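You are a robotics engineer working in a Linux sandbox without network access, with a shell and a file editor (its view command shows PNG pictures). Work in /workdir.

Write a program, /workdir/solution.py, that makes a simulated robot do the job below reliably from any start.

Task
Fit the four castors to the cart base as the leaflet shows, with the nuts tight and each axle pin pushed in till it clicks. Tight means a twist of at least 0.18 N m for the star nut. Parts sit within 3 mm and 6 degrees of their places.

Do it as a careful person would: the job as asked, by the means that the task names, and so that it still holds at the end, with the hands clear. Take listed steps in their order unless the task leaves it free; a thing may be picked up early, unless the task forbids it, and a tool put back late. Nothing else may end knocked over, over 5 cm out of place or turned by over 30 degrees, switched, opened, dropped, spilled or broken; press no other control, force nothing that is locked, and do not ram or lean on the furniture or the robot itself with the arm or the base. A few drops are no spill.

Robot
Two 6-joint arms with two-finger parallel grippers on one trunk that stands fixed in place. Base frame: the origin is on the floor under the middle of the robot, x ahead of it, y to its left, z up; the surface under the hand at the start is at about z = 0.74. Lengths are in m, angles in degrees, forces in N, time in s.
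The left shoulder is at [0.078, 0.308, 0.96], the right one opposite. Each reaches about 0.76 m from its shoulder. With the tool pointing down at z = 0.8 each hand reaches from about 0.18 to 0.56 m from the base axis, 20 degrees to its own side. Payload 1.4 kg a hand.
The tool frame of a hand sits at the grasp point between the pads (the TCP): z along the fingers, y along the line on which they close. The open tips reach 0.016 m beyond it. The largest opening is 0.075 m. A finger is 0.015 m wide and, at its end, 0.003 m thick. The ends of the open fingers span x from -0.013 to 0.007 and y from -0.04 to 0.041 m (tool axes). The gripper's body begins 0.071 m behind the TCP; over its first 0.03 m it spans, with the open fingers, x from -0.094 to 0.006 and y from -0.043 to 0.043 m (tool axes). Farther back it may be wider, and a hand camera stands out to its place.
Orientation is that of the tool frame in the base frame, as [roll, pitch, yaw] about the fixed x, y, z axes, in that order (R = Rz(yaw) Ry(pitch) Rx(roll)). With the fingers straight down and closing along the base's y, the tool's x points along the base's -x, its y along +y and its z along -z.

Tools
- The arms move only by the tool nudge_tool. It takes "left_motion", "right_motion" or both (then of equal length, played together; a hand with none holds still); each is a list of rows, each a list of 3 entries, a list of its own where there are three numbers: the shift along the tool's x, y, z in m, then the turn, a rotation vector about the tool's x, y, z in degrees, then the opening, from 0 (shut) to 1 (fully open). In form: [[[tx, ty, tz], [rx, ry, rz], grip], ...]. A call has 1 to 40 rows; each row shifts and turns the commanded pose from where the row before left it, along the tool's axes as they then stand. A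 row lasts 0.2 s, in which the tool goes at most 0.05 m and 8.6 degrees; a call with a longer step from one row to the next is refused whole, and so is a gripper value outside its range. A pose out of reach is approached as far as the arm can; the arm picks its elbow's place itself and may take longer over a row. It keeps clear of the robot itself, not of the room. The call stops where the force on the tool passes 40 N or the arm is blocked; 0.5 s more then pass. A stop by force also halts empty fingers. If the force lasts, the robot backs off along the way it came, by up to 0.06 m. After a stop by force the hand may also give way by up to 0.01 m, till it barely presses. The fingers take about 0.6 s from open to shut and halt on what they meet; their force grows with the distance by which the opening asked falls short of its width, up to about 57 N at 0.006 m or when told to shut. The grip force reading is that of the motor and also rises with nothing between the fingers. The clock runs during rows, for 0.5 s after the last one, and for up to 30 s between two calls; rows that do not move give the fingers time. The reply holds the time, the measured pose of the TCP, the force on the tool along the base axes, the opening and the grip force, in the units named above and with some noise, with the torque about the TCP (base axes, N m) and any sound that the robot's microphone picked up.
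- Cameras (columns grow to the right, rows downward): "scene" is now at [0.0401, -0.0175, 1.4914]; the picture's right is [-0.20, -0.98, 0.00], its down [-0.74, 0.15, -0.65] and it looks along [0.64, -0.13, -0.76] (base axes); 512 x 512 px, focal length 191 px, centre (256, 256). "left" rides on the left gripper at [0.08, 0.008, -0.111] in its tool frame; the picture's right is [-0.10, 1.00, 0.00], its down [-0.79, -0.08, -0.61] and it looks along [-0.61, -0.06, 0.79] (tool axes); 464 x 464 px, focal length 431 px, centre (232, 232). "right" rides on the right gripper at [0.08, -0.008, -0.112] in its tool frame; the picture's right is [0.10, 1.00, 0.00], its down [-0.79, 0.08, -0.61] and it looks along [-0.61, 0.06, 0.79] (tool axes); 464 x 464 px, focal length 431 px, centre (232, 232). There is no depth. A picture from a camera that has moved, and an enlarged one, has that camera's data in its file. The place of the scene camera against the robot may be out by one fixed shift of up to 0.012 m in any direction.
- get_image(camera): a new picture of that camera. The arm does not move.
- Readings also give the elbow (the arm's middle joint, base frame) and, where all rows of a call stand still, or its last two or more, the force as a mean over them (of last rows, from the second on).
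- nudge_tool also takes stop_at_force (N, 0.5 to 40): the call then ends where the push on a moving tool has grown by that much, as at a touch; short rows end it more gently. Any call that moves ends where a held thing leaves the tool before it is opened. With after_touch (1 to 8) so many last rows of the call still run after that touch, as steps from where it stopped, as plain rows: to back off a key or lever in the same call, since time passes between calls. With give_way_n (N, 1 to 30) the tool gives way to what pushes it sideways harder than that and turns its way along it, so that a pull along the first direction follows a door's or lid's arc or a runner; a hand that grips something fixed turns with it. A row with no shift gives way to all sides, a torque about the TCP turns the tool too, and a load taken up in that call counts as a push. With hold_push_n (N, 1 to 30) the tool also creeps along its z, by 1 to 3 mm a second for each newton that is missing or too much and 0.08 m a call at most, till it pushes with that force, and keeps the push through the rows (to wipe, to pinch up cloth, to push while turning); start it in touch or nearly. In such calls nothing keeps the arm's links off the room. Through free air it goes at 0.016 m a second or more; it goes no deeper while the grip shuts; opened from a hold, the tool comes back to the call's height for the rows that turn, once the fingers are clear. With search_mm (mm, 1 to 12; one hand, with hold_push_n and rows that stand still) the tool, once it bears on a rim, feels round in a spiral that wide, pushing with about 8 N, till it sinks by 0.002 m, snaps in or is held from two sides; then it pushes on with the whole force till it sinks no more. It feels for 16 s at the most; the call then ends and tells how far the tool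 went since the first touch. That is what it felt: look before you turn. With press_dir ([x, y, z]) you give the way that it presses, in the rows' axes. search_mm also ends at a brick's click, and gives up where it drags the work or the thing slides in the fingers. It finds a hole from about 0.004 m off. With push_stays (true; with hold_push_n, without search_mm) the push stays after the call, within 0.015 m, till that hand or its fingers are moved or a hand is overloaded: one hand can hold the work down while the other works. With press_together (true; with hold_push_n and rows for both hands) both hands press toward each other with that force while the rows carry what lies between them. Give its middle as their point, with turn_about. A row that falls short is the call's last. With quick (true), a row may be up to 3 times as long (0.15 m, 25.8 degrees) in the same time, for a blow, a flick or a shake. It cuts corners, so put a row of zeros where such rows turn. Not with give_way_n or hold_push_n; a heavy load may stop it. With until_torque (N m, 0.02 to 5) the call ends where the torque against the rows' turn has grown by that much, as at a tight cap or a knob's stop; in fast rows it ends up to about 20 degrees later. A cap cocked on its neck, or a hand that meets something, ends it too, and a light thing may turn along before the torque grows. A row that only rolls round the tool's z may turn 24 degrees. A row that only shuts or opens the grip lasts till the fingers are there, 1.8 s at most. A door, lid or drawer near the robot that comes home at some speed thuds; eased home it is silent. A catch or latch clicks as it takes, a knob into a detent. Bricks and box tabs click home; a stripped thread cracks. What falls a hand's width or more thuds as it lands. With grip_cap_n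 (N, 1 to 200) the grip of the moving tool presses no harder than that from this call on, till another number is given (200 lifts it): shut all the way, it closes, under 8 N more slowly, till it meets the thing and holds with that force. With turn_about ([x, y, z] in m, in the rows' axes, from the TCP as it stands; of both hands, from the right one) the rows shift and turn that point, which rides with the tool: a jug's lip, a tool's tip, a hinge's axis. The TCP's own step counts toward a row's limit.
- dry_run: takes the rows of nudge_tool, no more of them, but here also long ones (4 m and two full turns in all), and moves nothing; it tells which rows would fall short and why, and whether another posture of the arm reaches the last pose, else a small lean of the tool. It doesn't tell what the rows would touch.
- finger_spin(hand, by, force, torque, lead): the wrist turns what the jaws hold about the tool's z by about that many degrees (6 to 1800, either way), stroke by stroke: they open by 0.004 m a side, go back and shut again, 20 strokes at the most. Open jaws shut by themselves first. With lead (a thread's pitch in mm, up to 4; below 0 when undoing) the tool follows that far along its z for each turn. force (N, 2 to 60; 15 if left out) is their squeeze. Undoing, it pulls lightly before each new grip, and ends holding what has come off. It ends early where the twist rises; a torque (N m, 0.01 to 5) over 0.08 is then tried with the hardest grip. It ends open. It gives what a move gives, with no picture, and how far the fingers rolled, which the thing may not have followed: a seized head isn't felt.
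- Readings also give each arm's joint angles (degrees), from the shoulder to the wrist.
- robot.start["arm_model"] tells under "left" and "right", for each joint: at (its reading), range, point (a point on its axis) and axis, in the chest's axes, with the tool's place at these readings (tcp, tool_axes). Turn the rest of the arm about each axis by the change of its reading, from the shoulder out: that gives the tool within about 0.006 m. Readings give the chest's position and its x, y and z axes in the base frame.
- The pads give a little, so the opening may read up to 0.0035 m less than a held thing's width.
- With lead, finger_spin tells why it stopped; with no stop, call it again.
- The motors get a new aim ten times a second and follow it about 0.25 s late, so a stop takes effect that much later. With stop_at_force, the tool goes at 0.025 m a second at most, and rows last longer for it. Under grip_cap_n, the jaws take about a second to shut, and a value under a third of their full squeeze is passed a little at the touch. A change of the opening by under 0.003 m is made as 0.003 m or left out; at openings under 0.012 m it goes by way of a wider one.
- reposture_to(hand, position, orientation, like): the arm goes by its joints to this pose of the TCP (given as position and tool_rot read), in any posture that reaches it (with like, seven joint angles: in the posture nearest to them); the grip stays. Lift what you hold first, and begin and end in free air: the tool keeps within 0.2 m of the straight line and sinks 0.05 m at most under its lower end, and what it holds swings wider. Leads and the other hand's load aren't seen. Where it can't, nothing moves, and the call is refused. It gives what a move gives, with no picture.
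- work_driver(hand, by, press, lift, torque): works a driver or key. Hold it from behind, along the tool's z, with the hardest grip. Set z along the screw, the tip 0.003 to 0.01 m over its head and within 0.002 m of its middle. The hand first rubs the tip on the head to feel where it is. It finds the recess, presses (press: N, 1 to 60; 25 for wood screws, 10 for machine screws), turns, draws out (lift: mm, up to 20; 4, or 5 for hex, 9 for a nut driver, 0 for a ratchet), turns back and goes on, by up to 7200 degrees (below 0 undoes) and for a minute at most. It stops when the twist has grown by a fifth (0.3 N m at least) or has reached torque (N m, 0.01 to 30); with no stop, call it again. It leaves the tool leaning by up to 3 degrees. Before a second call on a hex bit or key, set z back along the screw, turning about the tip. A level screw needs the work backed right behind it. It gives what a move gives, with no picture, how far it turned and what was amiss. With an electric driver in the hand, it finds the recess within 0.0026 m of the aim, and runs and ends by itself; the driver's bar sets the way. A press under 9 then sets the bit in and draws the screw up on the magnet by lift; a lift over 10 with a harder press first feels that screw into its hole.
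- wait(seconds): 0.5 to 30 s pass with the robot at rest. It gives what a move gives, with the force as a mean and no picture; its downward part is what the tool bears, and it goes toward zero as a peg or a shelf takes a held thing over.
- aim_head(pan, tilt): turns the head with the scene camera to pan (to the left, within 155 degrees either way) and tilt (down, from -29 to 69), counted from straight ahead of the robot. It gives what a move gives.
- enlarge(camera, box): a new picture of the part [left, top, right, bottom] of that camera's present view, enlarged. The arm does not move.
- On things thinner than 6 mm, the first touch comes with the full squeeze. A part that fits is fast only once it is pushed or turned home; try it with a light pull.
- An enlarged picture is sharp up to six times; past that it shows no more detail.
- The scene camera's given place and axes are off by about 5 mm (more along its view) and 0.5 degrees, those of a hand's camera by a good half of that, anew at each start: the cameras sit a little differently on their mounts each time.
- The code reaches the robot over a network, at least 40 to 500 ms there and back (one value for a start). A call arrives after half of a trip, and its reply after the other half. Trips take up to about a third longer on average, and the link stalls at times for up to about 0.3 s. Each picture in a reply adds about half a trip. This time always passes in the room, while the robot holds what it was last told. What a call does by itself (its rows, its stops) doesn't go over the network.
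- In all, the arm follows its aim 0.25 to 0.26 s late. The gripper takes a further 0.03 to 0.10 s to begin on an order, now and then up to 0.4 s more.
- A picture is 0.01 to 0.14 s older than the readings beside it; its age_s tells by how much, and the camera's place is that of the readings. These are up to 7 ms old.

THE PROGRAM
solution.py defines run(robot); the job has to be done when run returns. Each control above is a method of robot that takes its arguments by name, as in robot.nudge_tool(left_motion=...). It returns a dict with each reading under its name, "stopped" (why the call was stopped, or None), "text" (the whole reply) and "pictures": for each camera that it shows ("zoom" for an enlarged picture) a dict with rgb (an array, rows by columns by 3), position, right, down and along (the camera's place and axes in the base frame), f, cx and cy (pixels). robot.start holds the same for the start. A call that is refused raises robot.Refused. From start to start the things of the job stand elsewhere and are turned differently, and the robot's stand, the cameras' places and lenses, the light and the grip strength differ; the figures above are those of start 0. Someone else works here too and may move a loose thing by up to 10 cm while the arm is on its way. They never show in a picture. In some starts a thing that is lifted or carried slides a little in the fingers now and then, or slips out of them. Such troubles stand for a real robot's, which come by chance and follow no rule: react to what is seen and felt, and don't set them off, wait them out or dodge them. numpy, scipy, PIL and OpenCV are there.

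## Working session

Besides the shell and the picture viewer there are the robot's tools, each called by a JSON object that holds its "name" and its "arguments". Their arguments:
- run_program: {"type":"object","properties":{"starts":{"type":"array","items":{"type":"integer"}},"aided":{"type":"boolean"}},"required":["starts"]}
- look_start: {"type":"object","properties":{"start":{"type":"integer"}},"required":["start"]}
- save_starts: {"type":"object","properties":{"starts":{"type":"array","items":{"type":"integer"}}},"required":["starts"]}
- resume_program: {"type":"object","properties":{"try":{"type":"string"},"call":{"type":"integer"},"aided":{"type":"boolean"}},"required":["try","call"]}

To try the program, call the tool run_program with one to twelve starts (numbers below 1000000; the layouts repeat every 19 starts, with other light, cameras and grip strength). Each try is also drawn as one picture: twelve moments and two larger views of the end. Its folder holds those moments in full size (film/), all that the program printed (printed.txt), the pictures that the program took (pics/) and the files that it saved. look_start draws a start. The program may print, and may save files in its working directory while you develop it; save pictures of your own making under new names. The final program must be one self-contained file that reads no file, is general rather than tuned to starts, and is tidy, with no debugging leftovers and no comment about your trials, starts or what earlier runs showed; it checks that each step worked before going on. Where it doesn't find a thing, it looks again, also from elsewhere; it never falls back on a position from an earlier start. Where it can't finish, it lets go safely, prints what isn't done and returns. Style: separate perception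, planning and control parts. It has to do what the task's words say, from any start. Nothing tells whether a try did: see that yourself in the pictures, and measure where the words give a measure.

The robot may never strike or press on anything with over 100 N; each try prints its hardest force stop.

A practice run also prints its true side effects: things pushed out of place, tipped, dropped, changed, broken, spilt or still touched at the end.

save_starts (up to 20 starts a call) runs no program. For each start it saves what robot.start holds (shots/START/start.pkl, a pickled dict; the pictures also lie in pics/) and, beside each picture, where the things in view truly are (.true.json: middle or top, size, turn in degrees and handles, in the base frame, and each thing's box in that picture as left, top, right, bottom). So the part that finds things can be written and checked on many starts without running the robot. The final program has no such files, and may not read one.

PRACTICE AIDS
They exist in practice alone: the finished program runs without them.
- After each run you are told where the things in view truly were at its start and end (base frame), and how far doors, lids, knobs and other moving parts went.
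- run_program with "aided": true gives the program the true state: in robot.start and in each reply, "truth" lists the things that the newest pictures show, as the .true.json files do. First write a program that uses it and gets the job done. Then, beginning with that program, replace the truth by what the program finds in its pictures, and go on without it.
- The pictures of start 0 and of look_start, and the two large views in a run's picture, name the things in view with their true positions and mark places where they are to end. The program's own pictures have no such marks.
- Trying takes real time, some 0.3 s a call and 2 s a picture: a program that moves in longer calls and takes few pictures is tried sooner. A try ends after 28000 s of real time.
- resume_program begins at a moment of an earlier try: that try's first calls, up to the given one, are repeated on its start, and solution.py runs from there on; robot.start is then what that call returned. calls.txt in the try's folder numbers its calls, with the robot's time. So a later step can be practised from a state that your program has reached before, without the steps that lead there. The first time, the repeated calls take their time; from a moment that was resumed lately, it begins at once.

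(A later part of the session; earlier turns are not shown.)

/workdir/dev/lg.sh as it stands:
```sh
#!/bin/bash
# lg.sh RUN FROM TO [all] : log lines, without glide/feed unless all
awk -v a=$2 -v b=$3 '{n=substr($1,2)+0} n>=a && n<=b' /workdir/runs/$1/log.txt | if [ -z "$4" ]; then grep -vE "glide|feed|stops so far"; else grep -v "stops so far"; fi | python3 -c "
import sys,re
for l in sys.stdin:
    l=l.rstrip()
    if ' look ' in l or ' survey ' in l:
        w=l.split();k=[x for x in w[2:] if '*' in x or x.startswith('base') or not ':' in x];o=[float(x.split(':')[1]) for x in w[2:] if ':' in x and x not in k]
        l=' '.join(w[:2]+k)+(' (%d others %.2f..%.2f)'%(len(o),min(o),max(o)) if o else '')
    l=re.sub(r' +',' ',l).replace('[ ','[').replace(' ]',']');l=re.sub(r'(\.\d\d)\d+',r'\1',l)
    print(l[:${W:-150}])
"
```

```bash
cd /workdir; for s in 116 105 109 119 114 108 14; do echo "== $s"; grep -E "NOTGOT|GOT .* (1[0-9]|[5-9]) [0-9]+$" runs/026_start$s/log.txt | cut -c1-220; done; W=135 dev/lg.sh 026_start116 10 220 | grep -vE "hover change|adopt" | awk '!/grab .* inf/' | head -75
```

```text
== 116
[101] GOT nut 13 88
[169] GOT nut 9 33
[704] NOTGOT pin [ 0.44 -0.36  0.8 ] [([0.573, -0.265, 0.007], 91)]
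== 105
[831] NOTGOT pin [ 0.45 -0.37  0.81] [([0.547, -0.03, 0.782], 91)]
== 109
[51] GOT nut 5 38
[298] NOTGOT pin [ 0.49 -0.19  0.76] [([0.504, -0.189, 0.756], 91)]
== 119
[305] NOTGOT pin [ 0.49 -0.19  0.76] [([0.446, -0.378, 0.756], 91)]
== 114
[170] NOTGOT nut [ 0.49 -0.35  0.76] [([0.465, -0.471, 0.757], 0), ([0.539, -0.462, 0.757], 0)]
[643] NOTGOT pin [ 0.44 -0.66  0.75] [([0.367, -0.395, 0.007], 91)]
== 108
[81] GOT nut 6 47
[354] GOT pin 13 118
== 14
[96] GOT nut 5 27
[134] GOT nut 6 34
[456] NOTGOT pin [ 0.48 -0.21  0.76] [([0.484, -0.204, 0.756], 91)]
[10] survey base:0.76 lost [] (21 others 0.66..0.85)
[12] look base*:0.48 (1 others 0.72..0.72)
[13] look base*:0.52 (1 others 0.70..0.70)
[13] ===== get nut [0.75 -0.26 0.75] False
[13] pick nut [0.75 -0.26 0.75] (-1, -1) start 7.9 total 14.9 right grip 7 50 0
[15] HEARD stopped in row 23 (right hand): the arm was blocked; the commanded pose is now the measured one ['stopped in row 23 (right h
[15] TROUBLE the hand was stopped on its way [([0.43, -0.36, 0.75], 0), ([0.52, -0.40, 0.74], 0)]
[15] pick nut [0.75 -0.26 0.75] (-1, -1) start 7.9 total 14.9 right grip 7 50 0
[16] resumed [-0.01 -0.39 0.69 0.21 -0.13 -0.06]
[18] look nut*:0.57
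[20] HEARD stopped in row 1 (right hand): the arm was blocked; the commanded pose is now the measured one ['stopped in row 1 (right han
[21] look nut*:0.56
[21] TROUBLE things look different from near by [([0.43, -0.36, 0.75], 0), ([0.52, -0.40, 0.74], 0)]
[23] resumed [-0.06 0.61 -1.25 0.43 -0.04 -0.02]
[25] look nut*:0.00 (3 others 0.07..0.38)
[25] TROUBLE the nut is no longer where it was [([0.43, -0.36, 0.75], 0), ([0.52, -0.40, 0.74], 0)]
[30] survey base:0.77 lost [] (21 others 0.56..0.85)
[32] look nut*:0.64 (3 others 0.06..0.25)
[32] pick nut [0.73 -0.27 0.75] (-1, -1) start 1.3 total 8.3 right grip 7 50 0
[35] look (1 others 0.58..0.58)
[40] look (2 others 0.20..0.21)
[44] gripped nut gap 0.0 short 2.0
[46] TROUBLE the fingers did not get hold of the nut [([0.43, -0.36, 0.75], 0), ([0.52, -0.40, 0.74], 0)]
[46] pick nut [0.73 -0.26 0.75] (-1, -1) start 2.3 total 9.3 right grip 7 50 0
[49] look nut*:0.00 (2 others 0.20..0.73)
[49] TROUBLE the nut is no longer where it was [([0.43, -0.36, 0.75], 0), ([0.52, -0.40, 0.74], 0)]
[54] survey base:0.77 lost [] (21 others 0.56..0.85)
[56] look nut*:0.69 (3 others 0.45..0.71)
[56] stretch -0.4 right [0. 56. 90.] 0.02 0.04 7.79
[58] HEARD stopped in row 16 (right hand): the arm was blocked; the commanded pose is now the measured one ['stopped in row 16 (right h
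[58] TROUBLE the hand was stopped on its way [([0.43, -0.36, 0.75], 0), ([0.52, -0.40, 0.74], 0)]
[58] stretch -0.4 right [0. 56. 90.] 0.02 0.04 7.79
[59] resumed [-0.02 0.16 -0.92 0.25 0.1 0.]
[61] look nut*:0.63
[66] look nut*:0.64
[66] TROUBLE things look different from near by [([0.43, -0.36, 0.75], 0), ([0.52, -0.40, 0.74], 0)]
[69] look nut*:0.52 (3 others 0.45..0.69)
[69] stretch 0.6 right [6. 64. 90.] 0.01 0.04 10.77
[71] look nut*:0.63
[76] look nut*:0.65
[85] look nut*:0.68
[85] pick nut [0.74 -0.24 0.75] (-1, -1) start 3.2 total 10.2 right grip 7 50 0
[87] HEARD stopped in row 17 (right hand): the arm was blocked; the commanded pose is now the measured one ['stopped in row 17 (right h
[87] TROUBLE the hand was stopped on its way [([0.43, -0.36, 0.75], 0), ([0.52, -0.40, 0.74], 0)]
[87] pick nut [0.74 -0.24 0.75] (-1, -1) start 3.2 total 10.2 right grip 7 50 0
[89] resumed [0.03 1.11 0.21 1.08 -0.01 0.01]
[91] look
[96] look (2 others 0.30..0.62)
[100] gripped nut gap 27.2 short 0.0
[101] GOT nut 13 88
[102] look nut*:0.55 (1 others 0.23..0.23)
[104] HEARD stopped in row 18 (right hand): the arm was blocked; the commanded pose is now the measured one ['stopped in row 18 (right 
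[104] TROUBLE the hand was stopped on its way
[104] ===== get nut [0.44 -0.03 0.81] False
[104] GOT nut 0 0
[105] look nut*:0.50 base:0.19 (1 others 0.18..0.18)
[105] unload 0.0 [0.57 -0.01 0.78] 1.82 [-0.81 -0. -0.59]
[106] resumed [-0.04 -0.05 0.01 -0.27 -0.09 0.11]
[108] look nut*:0.54 base:0.60 (1 others 0.86..0.86)
[120] look base:0.63 (2 others 0.71..0.82)
[120] ===== get nut [0.4 -0.37 0.75] False
[120] pick nut [0.4 -0.37 0.75] (-1, -1) start 0.5 total 1.0 right grip 4 25 0
[123] look nut*:0.57 (3 others 0.68..0.74)
[128] look nut*:0.57 (2 others 0.60..0.77)
[132] gripped nut gap 24.0 short 0.3
[133] GOT nut 1 13
[134] look nut*:0.64 (3 others 0.65..0.70)
[136] DROPPED [0.44 -0.36 0.81]
[136] ===== get nut [0.44 -0.36 0.81] True
[141] survey base:0.77 lost [] (21 others 0.53..0.85)
[141] pick nut [0.4 -0.38 0.75] (-1, -1) start 0.7 total 1.2 right grip 4 25 0
[143] look nut*:0.42 (3 others 0.64..0.80)
[143] pick nut [0.4 -0.38 0.75] (-1, -1) start 0.5 total 1.0 right grip 4 25 0
[145] look nut*:0.39 (2 others 0.50..0.62)
[145] pick nut [0.4 -0.38 0.75] (-1, -1) start 0.5 total 1.0 right grip 4 25 0
```

```bash
cd /workdir && ls && wc -l src/*.py && ls runs | tail -30
```

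```text
__pycache__
build.sh
dev
first
mont.py
pics
runs
shots
solution.py
src
src018
src019
src021
src023
src024
src025
src_c3
start0
surv
   144 src/p1_geom.py
   258 src/p2_shapes.py
   376 src/p3_vision.py
   454 src/p4_world.py
   462 src/p5_plan.py
   185 src/p6_arm.py
   547 src/p7_job.py
  2426 total
023_start117
023_start118
023_start119
023_start120
023_start121
024_start110
024_start111
024_start112
024_start113
024_start114
024_start115
024_start116
024_start117
024_start118
024_start119
024_start120
024_start121
025_start120
026_start10
026_start104
026_start105
026_start108
026_start109
026_start111
026_start112
026_start114
026_start116
026_start118
026_start119
026_start14
```

```bash
cd /workdir && cat src/p7_job.py
```

```text
# ---------------------------------------------------------------- control: the job

def feeling(*radii):
    """Sideways offsets with which a part that is held back feels for its place."""
    return [np.zeros(2)] * 3 + [spot[:2] * MM for radius in radii for spot in lathe([(radius, 0)], sides=6)]


FEELS = dict(pad=feeling(1.5, 3), fork=feeling(1.5, 3), nut=feeling(.8, 1.5), wheel=feeling(1.5))
LAGS = dict(pad=5 * MM, fork=5 * MM, nut=4 * MM, wheel=8 * MM)                          # how hard a part is fed
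ENOUGH = dict(pad=1.5 * MM, fork=1.5 * MM, nut=2 * MM, wheel=2 * MM, pin=6.5 * MM)      # how near counts as gone in
PIN_AIMS = np.array([.2, 2]) * MM   # a pin is offered at these heights in turn, as its tip sinks once it has missed
PIN_CAUGHT = 13 * MM                # with no more than this to go, a pin is through the near cheek
WOBBLE = pose(exp_rot(np.r_[np.zeros((1, 3)), lathe([(3.5, 0)], 0, sides=10), np.zeros((2, 3))] * DEG))
THREAD_PITCH = 1 * MM
PIN_HOME_GAP = (PIN_HEAD + CHEEK + CATCH) * MM


class Job:
    def __init__(self, robot):
        self.world = World(robot, {hand: Chain(robot.start, hand) for hand in HANDS})
        self.planner = Planner(self.world)
        self.arms = {hand: Arm(robot, hand, self.world.tools[hand]) for hand in HANDS}
        self.chosen, self.effort, self.setback = None, Counter(), Trouble("it took too many goes")

    # -- getting about

    def look(self, arm, sought=None):
        hidden = sought in self.world.loose() and not self.world.sees(arm.hand, arm.tool.T, sought)
        return self.world.look(arm.hand, arm.gap, None if hidden else sought)

    def watch(self, arm, thing):
        """Looks at a thing that has to be there for the work to go on."""
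        scores = self.look(arm, thing)
        if thing and thing.lost:
            raise Trouble("the %s is no longer where it was" % thing.kind)
        return scores

    def travel(self, arm, goal, gap=None):
        """Takes the tool to a pose over everything in the way, with the other arm drawn back."""
        for other in self.arms.values():
            if other is not arm:
                self.park(other)
        self.carry(arm, goal, gap)

    def carry(self, arm, goal, gap=None):
        start = arm.tool.T
        way = self.planner.way(arm.hand, goal, max(arm.gap, gap or 0))
        if way[0, 2, 3] > start[2, 3] + 5 * MM and not arm.follow(line(start, way[0])):
            raise Trouble("the hand was stopped as it rose")
        if arm.astray:
            arm.resume()
        arm.opening = arm.opening if gap is None else gap
        if not arm.follow(way, line(way[-1], goal), stride=.025 if self.world.held(arm.hand) else arm.STRIDE):
            raise Trouble("the hand was stopped on its way")

    def park(self, arm):
        if arm.parked:
            return
        azimuth = (40 if arm.hand == "left" else -35) * DEG
        goal = pose(hanging(azimuth), np.r_[arm.chain.root[:2] + .14 * np.array([np.cos(azimuth), np.sin(azimuth)]), .94])
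        if self.world.board.lost:
            arm.follow(arm.chain.between(arm.tool.T, goal, np.linspace(0, 1, 21)))
        else:
            self.carry(arm, goal)
        arm.parked = True

    def survey(self):
        for arm in self.arms.values():
            self.park(arm)
        scores = self.world.survey()
        DEBUG("survey", " ".join("%s:%.2f" % (t.kind, s) for t, s in scores.items()), "lost", [p.kind for p in self.world.parts if p.lost])
        return scores

    def visit(self, point, part=None, nearest=.18):
        """Takes a hand camera to where it sees a place well; gives the arm."""
        hand, goal = self.planner.vantage(point, part, nearest)
        self.travel(self.arms[hand], goal, None if self.world.held(hand) else .07)
        return self.arms[hand]

    def sight(self, part):
        self.watch(self.visit(part.middle, part), part)
        part.sighted = True

    def hunt(self, part):
        """Looks for a lost part with the hand cameras: where it was or seemed to be, then all over the table."""
        world, visited = self.world, []
        last = part.middle if part.parent else world.board.middle
        leads = [last] + [point for kind, point, _ in world.mirages if kind == part.kind] + world.leads.get(part.kind, [])
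        rest = sorted(world.grid((-.12, .12), np.arange(-.5, .51, .2)), key=lambda p: np.linalg.norm(p - last))
        for point, nearest in [(p, .18) for p in leads] + [(p, .26) for p in rest]:
            if all(np.linalg.norm(point - other) > .03 for other in visited):
                visited.append(point)
                with suppress(Trouble):
                    if self.look(self.visit(point, None, nearest), part)[part]:
                        return
        part.misses += 1
        world.forget_misses(part.kind)
        raise Trouble("a %s is nowhere to be seen" % part.kind)

    def close_in(self, arm, goal, direction, end=0., sought=None):
        """Runs up along a line to a distance from a goal, which is measured anew on the way."""
        if not arm.slide(backed(goal(), end + RUN_UP, direction), .015):
            raise Trouble("the hand was stopped as it came near")
        before = goal()
        arm.glide(before, direction, end + RUN_UP, end + RUN_UP / 2)
        self.watch(arm, sought)
        if np.linalg.norm(difference(goal(), before) / spread(10, 15)) > 1:
            if sought in self.world.loose():
                sought.sighted = False
            raise Trouble("things look different from near by")
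        return arm.glide(goal(), direction, end + RUN_UP / 2, end)

    def hover(self, arm, part, over, gap):
        """Brings the fingers to a pose over a loose part; tells whether they are there and the part is where it was."""
        before = part.T
        if not part.sighted and not self.world.sees(arm.hand, over, part):
            return self.sight(part)
        self.travel(arm, over, gap)
        self.watch(arm, part)
        if not part.sighted:
            return self.sight(part)
        DEBUG("hover change", difference(nearest_like(part.kind, part.T, before), before) / spread(1, 1))
        return alike(part.kind, part.T, before)

    def withdraw(self, arm, gap):
        arm.set_gap(gap)
        arm.slide(backed(arm.tool.T, .045))

    # -- bringing things within reach

    def rake(self, part, hand, gap, behind, way):
        """Draws a part nearer with the tips of the fingers."""
        arm, planned = self.arms[hand], part.middle
        if not self.hover(arm, part, backed(behind, .045, UP), gap):
            return

        def goal():
            return shift(*part.middle - planned) @ behind

        self.close_in(arm, goal, UP, sought=part)
        length, outward = min(np.linalg.norm(way), .11), -way / np.linalg.norm(way)
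        short = arm.glide(backed(goal(), -length, outward), outward, length, 0, .01, .015)
        self.world.lay(part, backed(part.T, min(0, short + 6 * MM - length), outward), 8, 10)
        clear = backed(arm.tool.T, 6 * MM, outward + UP)
        arm.follow(line(arm.tool.T, clear), line(clear, backed(clear, .06, UP)))
        self.look(arm, part)

    def pull_base(self, goal):
        """Takes the base by its two near pegs and slides it to a pose."""
        base, grips = self.world.base, self.planner.base_handles()
        arms = {self.arms[hand]: grip for hand, grip in grips.items()}
        for arm, grip in arms.items():
            self.carry(arm, backed(base.T @ grip.T, .07), .035)
            self.watch(arm, self.world.base)
        for arm, grip in arms.items():
            self.close_in(arm, lambda: base.T @ grip.T, UP, sought=base)
        drive({arm: arm.rows([arm.aim] * 5, [0] * 5) for arm in arms})
        DEBUG("base gaps", [arm.gap / MM for arm in arms])
        if all(arm.gap > 2 * MM for arm in arms):
            held = {arm: inv(base.T) @ arm.tool.T for arm in arms}
            for T in list(line(base.T, goal)) + [goal] * 2:
                aims = {arm: arm.chain.inverse(arm.aim) + .7 * (arm.joints(T @ held[arm]) - arm.tool.q) for arm in arms}
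                if not drive({arm: arm.rows(line(arm.aim, arm.chain.forward(aims[arm]))[1::2]) for arm in arms}):
                    break
            drive({arm: arm.rows(line(arm.aim, arm.read)[1::2]) for arm in arms})
            seen = [arm.tool.T @ inv(held[arm]) @ grip.T for arm, grip in arms.items()]
            was = [base.T @ grip.T for grip in arms.values()]
            R = turn("z", heading(seen[0][:3, 3] - seen[1][:3, 3]) - heading(was[0][:3, 3] - was[1][:3, 3]))
            move = (np.mean(seen, 0)[:3, 3] - R @ np.mean(was, 0)[:3, 3]) * (1, 1, 0)
            self.world.lay(base, pose(R, move) @ base.T, 4, 2)
        drive({arm: arm.rows([arm.aim] * 3, [.035] * 3) for arm in arms})
        for arm in arms:
            arm.slide(backed(arm.tool.T, .06, UP))
        for arm in arms:
            self.watch(arm, self.world.base)
        DEBUG("dragged", difference(base.T, goal) / spread(1, 1))

    def bring_base(self):
        """Pulls the base to where the hands reach all of its corners; tells whether it is there already."""
        base, planner = self.world.base, self.planner
        if base.lost:
            self.survey()
        goal = planner.base_goal()
        DEBUG("base", base.T[:2, 3], planner.base_cost(base.T), "goal", goal[:2, 3], planner.base_cost(goal))
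        if planner.base_cost(base.T) < planner.base_cost(goal) + 1.5:
            return True
        self.pull_base(goal)

    # -- taking and leaving parts

    def fetch(self, site):
        """Takes up a part for a site, or does something that brings one within reach."""
        world, planner = self.world, self.planner
        lost = [p for p in world.parts if p.kind == site.kind and p.lost]
        if lost and not (self.chosen in world.loose() and self.chosen.sighted):
            self.survey()
        parts = sorted((p for p in world.loose() if p.kind == site.kind), key=lambda p: (p is not self.chosen, p.T[0, 3]))
        if self.chosen in lost and self.chosen.lost or not parts:
            part, self.chosen = self.chosen if self.chosen in lost else lost[0], None
            self.hunt(part)
            self.chosen = part
        else:
            self.obtain(parts, site)

    def obtain(self, parts, site):
        """Takes up the first of the parts that has a way to the site; failing that, works toward one."""
        planner = self.planner
        for part in parts:
            pick = planner.pick(part, site)
            if pick:
                self.chosen = part
                return self.take(part, pick)
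        for part in parts:
            self.chosen = part
            if not part.sighted:
                return self.sight(part)
            sweep = planner.sweep(part)
            pick = None if sweep and part.kind == "pad" and self.world.is_level(part, part.T) else planner.grab(part)
            if pick:
                return self.take(part, pick, 1.)
            sweep = sweep or planner.stretch(part)
            if sweep:
                return self.rake(part, *sweep)
            blocker = planner.blocker(part)
            if blocker:
                return self.take(*blocker, 1.)
            part.sighted = False
        self.survey()
        raise Trouble("no %s can be got at" % site.kind)

    def take(self, part, pick, wear=0.):
        """Takes up a part; the wear makes the same grip dearer next time even if it works."""
        arm, grip, planned = self.arms[pick.hand], pick.grip, part.T
        if not self.hover(arm, part, backed(part.T @ pick.before, .055), grip.opening):
            return
        self.planner.failures[part, grip.key] += wear

        def found():
            return nearest_like(part.kind, part.T, planned)

        short = self.close_in(arm, lambda: found() @ pick.before, way_out(found() @ pick.before), sought=part)
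        if short < 6 * MM:
            arm.set_gap(0, 5)
        DEBUG("gripped", part.kind, "gap %.1f short %.1f" % (arm.gap / MM, short / MM))
        tool, gripped = arm.tool.T, grip.holds(arm.gap)
        slack = (inv(tool) @ found() @ pick.before)[:3, 3] * (1, 0, 1)
        arm.grip = grip.closed(arm.gap)
        if not (gripped and arm.slide(backed(tool, .045), .012) and arm.tool.T[2, 3] > tool[2, 3] + 8 * MM):
            if arm.gap < 2 * MM:
                self.world.miss(part, True)
            self.withdraw(arm, grip.opening)
            self.planner.failures[part, grip.key] += 1
            part.loosen(spread((4, 4, 0), (0, 0, 8)))
            part.sighted = False
            raise Trouble("the fingers did not get hold of the %s" % part.kind)
        part.put(arm.tool.T @ shift(*slack) @ inv(pick.after) @ inv(found()) @ part.T, arm.tool, spread((1.2, .4, 1.2), (2, swing_of(part), 2)))
        part.score, part.misses = SURE, 0
        self.world.forget_misses(part.kind)

    def check_hold(self, arm, part):
        if not arm.grip.holds(arm.gap):
            self.world.lose(part)
            arm.set_gap(arm.grip.opening)
            raise Trouble("the %s slipped out" % part.kind)

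    def deliver(self, arm, part, site):
        """Takes a held part to the site, or to a place on its way there or out of the way."""
        self.check_hold(arm, part)
        seen = self.look(arm)[part] > CLEAR[part.kind]
        DEBUG("held", part.kind, "%.2f" % part.score, "gap %.1f" % (arm.gap / MM), "vs grip", difference(nearest_like(part.kind, part.local, inv(arm.grip.T)), inv(arm.grip.T)) / spread(1, 1))
        drop = seen and part.kind == site.kind and self.planner.drop(part, site, arm.hand, arm.grip, True)
        if drop and drop.final:
            if self.enter(arm, part, site, drop):
                return self.release(arm, part, site)
            drop = self.planner.drop(part, site, arm.hand, arm.grip, False)
        self.put_down(arm, part, drop or self.planner.unload(part, arm.hand, arm.grip))

    def put_down(self, arm, part, drop):
        world = self.world
        place, planned = inv(world.board.T) @ drop.goal, part.local

        def goal():
            return drop.tool_pose(part, world.board.T @ place)

        self.travel(arm, backed(goal(), RUN_UP + 5 * MM, UP))
        self.check_hold(arm, part)
        self.look(arm)
        if not alike(part.kind, part.local, planned):
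            return
        arm.glide(goal(), UP, RUN_UP, 2 * MM)
        arm.feed(goal(), UP, 2.5 * MM, 2 * feeling(), 8 * MM)
        self.check_hold(arm, part)
        T = part.T
        arm.set_gap(arm.grip.opening)
        world.lay(part, world.lying(part.kind, nearest_like(part.kind, drop.goal, T)[:3, :3], apply(T, part.shape.centre)))
        arm.slide(backed(arm.tool.T, .045))
        self.look(arm, part)

    # -- fitting parts

    def enter(self, arm, part, site, drop):
        """Brings a held part to its site and into it; tells whether it went in."""
        direction, sideways = way_in(site), part.kind == "pin"
        gate = GATES[part.kind] + (4 if sideways else 2) * MM
        aim, planned, start = 0, part.local, gate + RUN_UP + 8 * MM * sideways

        def goal():
            return backed(drop.tool_pose(part, release_pose(site)), aim, UP)

        def inspect(sought=None):
            self.check_hold(arm, part)
            self.look(arm, sought)
            return (part.T[:3, 3] - release_pose(site)[:3, 3]) @ direction

        self.travel(arm, backed(backed(goal(), start, direction), 15 * MM, UP))
        for aim in PIN_AIMS if sideways else (0, 0, 0):
            self.check_hold(arm, part)
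            if arm.astray:
                arm.resume()
            scores = self.watch(arm, self.world.base)
            if site.under and not site.under.checked and scores.get(site.under.part, 1) < CLEAR[site.under.kind]:
                self.recheck(site.under)
                raise Trouble("the %s had to be checked" % site.under.kind)
            if not alike(part.kind, part.local, planned):
                break
            if sideways:
                arm.slide(backed(goal(), start, direction), .015)
            self.close_in(arm, goal, direction, gate)
            inspect()
            DEBUG("gate", part.kind, "aim %.1f" % (aim / MM), site.misfit(part.T)[0] / MM, "%.1f" % (site.misfit(part.T)[1] / DEG), TRUE(part, site))
            for _ in range(1 if sideways else 2):
                if sideways:
                    self.thread(arm, site, goal())
                else:
                    arm.feed(goal(), direction, ENOUGH[part.kind], FEELS[part.kind], LAGS[part.kind])
                left = inspect(self.world.base if sideways else None)
                DEBUG("entered", part.kind, "left %.1f" % (left / MM), site.misfit(part.T)[0] / MM, "%.1f" % (site.misfit(part.T)[1] / DEG), TRUE(part, site))
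                if left < ENOUGH[part.kind] and not self.world.base.lost:
                    return True
            back = backed(arm.tool.T, start - left, direction)
            arm.swing(np.r_[arm.tool.T[None], line(arm.tool.T, back)], stride=.012)
            arm.slide(backed(back, 15 * MM, UP))
        self.check_hold(arm, part)
        return False

    def thread(self, arm, site, goal):
        """Finds the hole in the near cheek with a held pin, and works the pin on into the wheel."""
        direction = way_in(site)
        if arm.push(goal, direction, PIN_CAUGHT - 2 * MM, 10 * MM, 3 * MM) < PIN_CAUGHT or arm.seek(direction):
            arm.push(goal, direction, 0, 44 * MM, 9 * MM, site.T @ WOBBLE @ inv(site.T))
        self.world.base.loosen(spread((4, 1, 0), (0, 0, 1.5)))

    def release(self, arm, part, site):
        """Lets go of a part that has gone in, and sees that it stays there."""
        T = part.T
        arm.set_gap(arm.grip.opening)
        site.part = part.put(T if part.kind == "pin" else nearest_like(part.kind, release_pose(site), T), site.parent, spread(1.2, 2))
        arm.slide(backed(arm.tool.T, .045))
        score, (offset, angle) = self.look(arm).get(part), site.misfit(part.T)
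        DEBUG("placed", part.kind, score, offset / MM, "%.1f" % (angle / DEG))
        site.done = part.kind in ("pad", "fork", "wheel")
        for other in self.world.loose():
            other.sighted = False
        if site.done and score is not None and (score < CLEAR[part.kind] or np.linalg.norm(offset) > 2.8 * MM or angle > 4 * DEG):
            self.undo(site, score > CLEAR[part.kind])

    def undo(self, site, seen):
        """Takes note that a part is not in its place after all."""
        self.chosen, site.part, site.done = site.part, None, False
        self.world.lay(self.chosen, self.chosen.T).loosen(spread(1, 2))
        self.chosen.lost = not seen
        raise Trouble("the %s does not sit in its place" % site.kind)

    def recheck(self, site):
        """Takes a good look at a fitted part that may have been knocked out of its place."""
        score = self.watch(self.visit(site.part.middle, site.part), self.world.base).get(site.part, 1)
        DEBUG("doubted", site.kind, site.corner, score)
        site.checked = score > CLEAR[site.kind]
        if not site.checked:
            self.undo(site, False)

    def tighten(self, site):
        """Runs a nut down its stud, stroke by stroke, and tightens it."""
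        nut, (hand, grip, first, last) = site.part, self.planner.arc(site)
        arm, height = self.arms[hand], site.misfit(nut.T)[0][2]

        def at(angle, drop=0.):
            return backed(site.T @ pose(turn("z", angle)) @ grip.T, height - np.asarray(drop)[..., None], UP)

        def turned():
            return np.pi / 2 - wrap(heading((grip.T @ inv(at(first)) @ arm.tool.T @ inv(grip.T))[:3, 0]) + np.pi / 2)

        def measure():
            nut.put(backed(nearest_like("nut", site.T, nut.T), height, UP), self.world.base, 0)
            if self.look(arm, nut)[nut] < CLEAR["nut"]:
                self.withdraw(arm, grip.opening)
                if self.look(arm, nut)[nut] < CLEAR["nut"]:
                    self.undo(site, False)
                raise Trouble("the nut was not in sight")
            DEBUG("nut height %.1f seen" % (height / MM), site.misfit(nut.T)[0] / MM)
            return np.clip(site.misfit(nut.T)[0][2], 0, NUT_PROUD)

        self.travel(arm, backed(at(first), .045), grip.opening)
        self.watch(arm, self.world.base)
        height = measure()
        self.close_in(arm, lambda: at(first), way_out(at(first)))
        angles, lead = np.linspace(first, last, 13), (first - last) / (2 * np.pi) * THREAD_PITCH
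        for stroke in range(int(2 * NUT_PROUD / lead)):
            if stroke % 3 == 2:
                height = (height + measure()) / 2
            arm.home_in(at(first))
            arm.set_gap(0, 3)
            press = 4 * MM * (height > NUT_PROUD - MM)
            DEBUG("stroke", stroke, "gap %.1f" % (arm.gap / MM), difference(arm.tool.T, at(first)) / spread(1, 1))
            drops = np.minimum(np.linspace(0, 4, 13), 1) * press + np.linspace(0, lead, 13)
            free = arm.swing(at(angles, drops), until_torque=.3)
            DEBUG("  end", free, "turned %.0f" % (turned() / DEG), "twist", arm.twist, "u6 %.2f" % ((arm.chain.inverse(arm.aim) - arm.tool.q)[5] / DEG), difference(arm.tool.T, at(first - turned(), lead)) / spread(1, 1))
            height = max(0, height - turned() / (2 * np.pi) * THREAD_PITCH)
            if not free and self.wrench(arm, at, first - turned()):
                self.withdraw(arm, grip.opening)
                site.done = measure() < 1.5 * MM
                return
            arm.set_gap(grip.opening, 3)
            arm.swing(at(np.linspace(last if free else first - turned(), first, 13), np.linspace(press * free, 0, 13)))
        self.withdraw(arm, grip.opening)
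        raise Trouble("the nut does not get tight")

    @staticmethod
    def wrench(arm, at, angle):
        """Turns a nut that has come to its seat a little further; tells whether it then takes enough twist."""
        twists, step = [], 3 * DEG
        for k in range(7):
            arm.swing(at(angle - step * np.array([k, k + 1])), pause=2)
            twists.append(arm.twist)
            DEBUG("  wrench", arm.twist, "u", (arm.chain.inverse(arm.aim) - arm.tool.q) / DEG)
            if k > 2 and np.mean(twists[-2:]) > .42:
                break
        arm.play([arm.read] * 2)
        return np.mean(twists[-2:]) > .3

    def squeeze(self, site):
        """Presses a pin home between the fingers, against the catch on the far cheek."""
        fork, pin = site.parent, site.part
        proud = np.clip(-site.misfit(pin.T)[0][0], 0, PIN_PROUD + ENOUGH["pin"])
        hand, grip = self.planner.choose(fork.T @ shift(y=proud / 2), SQUEEZES, without=[pin])
        arm = self.arms[hand]

        def goal(out=proud):
            return fork.T @ shift(y=out / 2) @ grip.T

        self.travel(arm, backed(goal(), .045), grip.opening)
        self.watch(arm, self.world.base)
        self.close_in(arm, goal, way_out(goal()))
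        outs = np.r_[np.arange(proud + 6 * MM, MM, -3.2 * MM), -2 * MM, -15 * MM, [-PIN_HOME_GAP] * 3]
        joints = arm.joints(np.array([goal(out) for out in outs.clip(0, proud)]))
        arm.play(arm.chain.forward(arm.chain.inverse(arm.aim) + joints - joints[0]), PIN_HOME_GAP + outs)
        gap, clicked = arm.gap, "snap" in arm.text
        DEBUG("squeezed gap %.1f" % (gap / MM), clicked)
        self.withdraw(arm, min(gap + 20 * MM, grip.opening))
        if gap < PIN_HOME_GAP - 6 * MM and not clicked:
            if self.look(arm).get(pin, 0) < CLEAR["pin"]:
                self.undo(site, False)
            raise Trouble("the fingers missed the pin")
        pin.put(backed(nearest_like("pin", site.T, pin.T), max(0, gap - PIN_HOME_GAP), way_in(site)), fork, spread(.5, 1))
        site.done = clicked or gap < PIN_HOME_GAP + .5 * MM

    # -- the whole

    def advance(self, site):
        """Does the next thing that a site needs; tells whether it is done."""
        world = self.world
        holding = [(arm, world.held(hand)) for hand, arm in self.arms.items() if world.held(hand)]
        if world.base.lost:
            self.survey()
        elif holding:
            self.deliver(*holding[0], site)
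        elif site.part is None:
            self.fetch(site)
        else:
            (self.tighten if site.kind == "nut" else self.squeeze)(site)
        return site.done

    def review(self, kind):
        """Looks over the work after a step."""
        scores = self.survey()
        for site in self.world.sites:
            if site.kind == kind and kind not in ("nut", "pin") and scores.get(site.part, 1) < .45:
                self.recheck(site)

    def todo(self):
        """The open sites of the first step that has any, the far ones first."""
        sites, middle = [s for s in self.world.sites if not s.done], self.world.base.T[0, 3]
        return sorted((s for s in sites if s.kind == sites[0].kind), key=lambda s: (s.T[0, 3] < middle, s.T[1, 3]))

    def prepare(self):
        for _ in range(8):
            try:
                if self.bring_base():
                    return
            except Trouble as trouble:
                DEBUG("TROUBLE", trouble)
                self.setback = trouble
        if self.world.base.lost:
            raise self.setback

    def assemble(self):
        """Works through the sites, turning to another of the same step where one makes trouble."""
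        while self.todo():
            todo = self.todo()
            site = min(todo, key=lambda s: self.effort[s] // 24)
            if self.effort[site] > 64 or sum(self.effort.values()) > 300:
                raise self.setback
            self.effort[site] += 1
            try:
                if self.advance(site) and len(todo) == 1:
                    self.review(site.kind)
            except Trouble as trouble:
                DEBUG("TROUBLE", trouble)
                self.setback = trouble
                self.effort[site] += 3

    def stand_down(self):
        """Puts down whatever is still held, and draws both hands back."""
        for hand, arm in self.arms.items():
            for _ in range(3):
                with suppress(Trouble, self.world.robot.Refused):
                    part = self.world.held(hand)
                    if part:
                        self.put_down(arm, part, self.planner.unload(part, hand, arm.grip))
                    elif not arm.parked:
                        arm.set_gap(max(arm.opening, min(arm.gap + 10 * MM, arm.FULL_GAP)))
                        self.park(arm)


def run(robot):
    job = Job(robot)
    try:
        job.prepare()
        job.assemble()
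    except (Trouble, robot.Refused) as trouble:
        missing = Counter(site.kind for site in job.world.sites if not site.done)
        print("Gave up: %s. Not fitted: %s." % (trouble, ", ".join("%d x %s" % (n, kind) for kind, n in missing.items())))
    else:
        print("All four castors are fitted.")
    job.stand_down()
```

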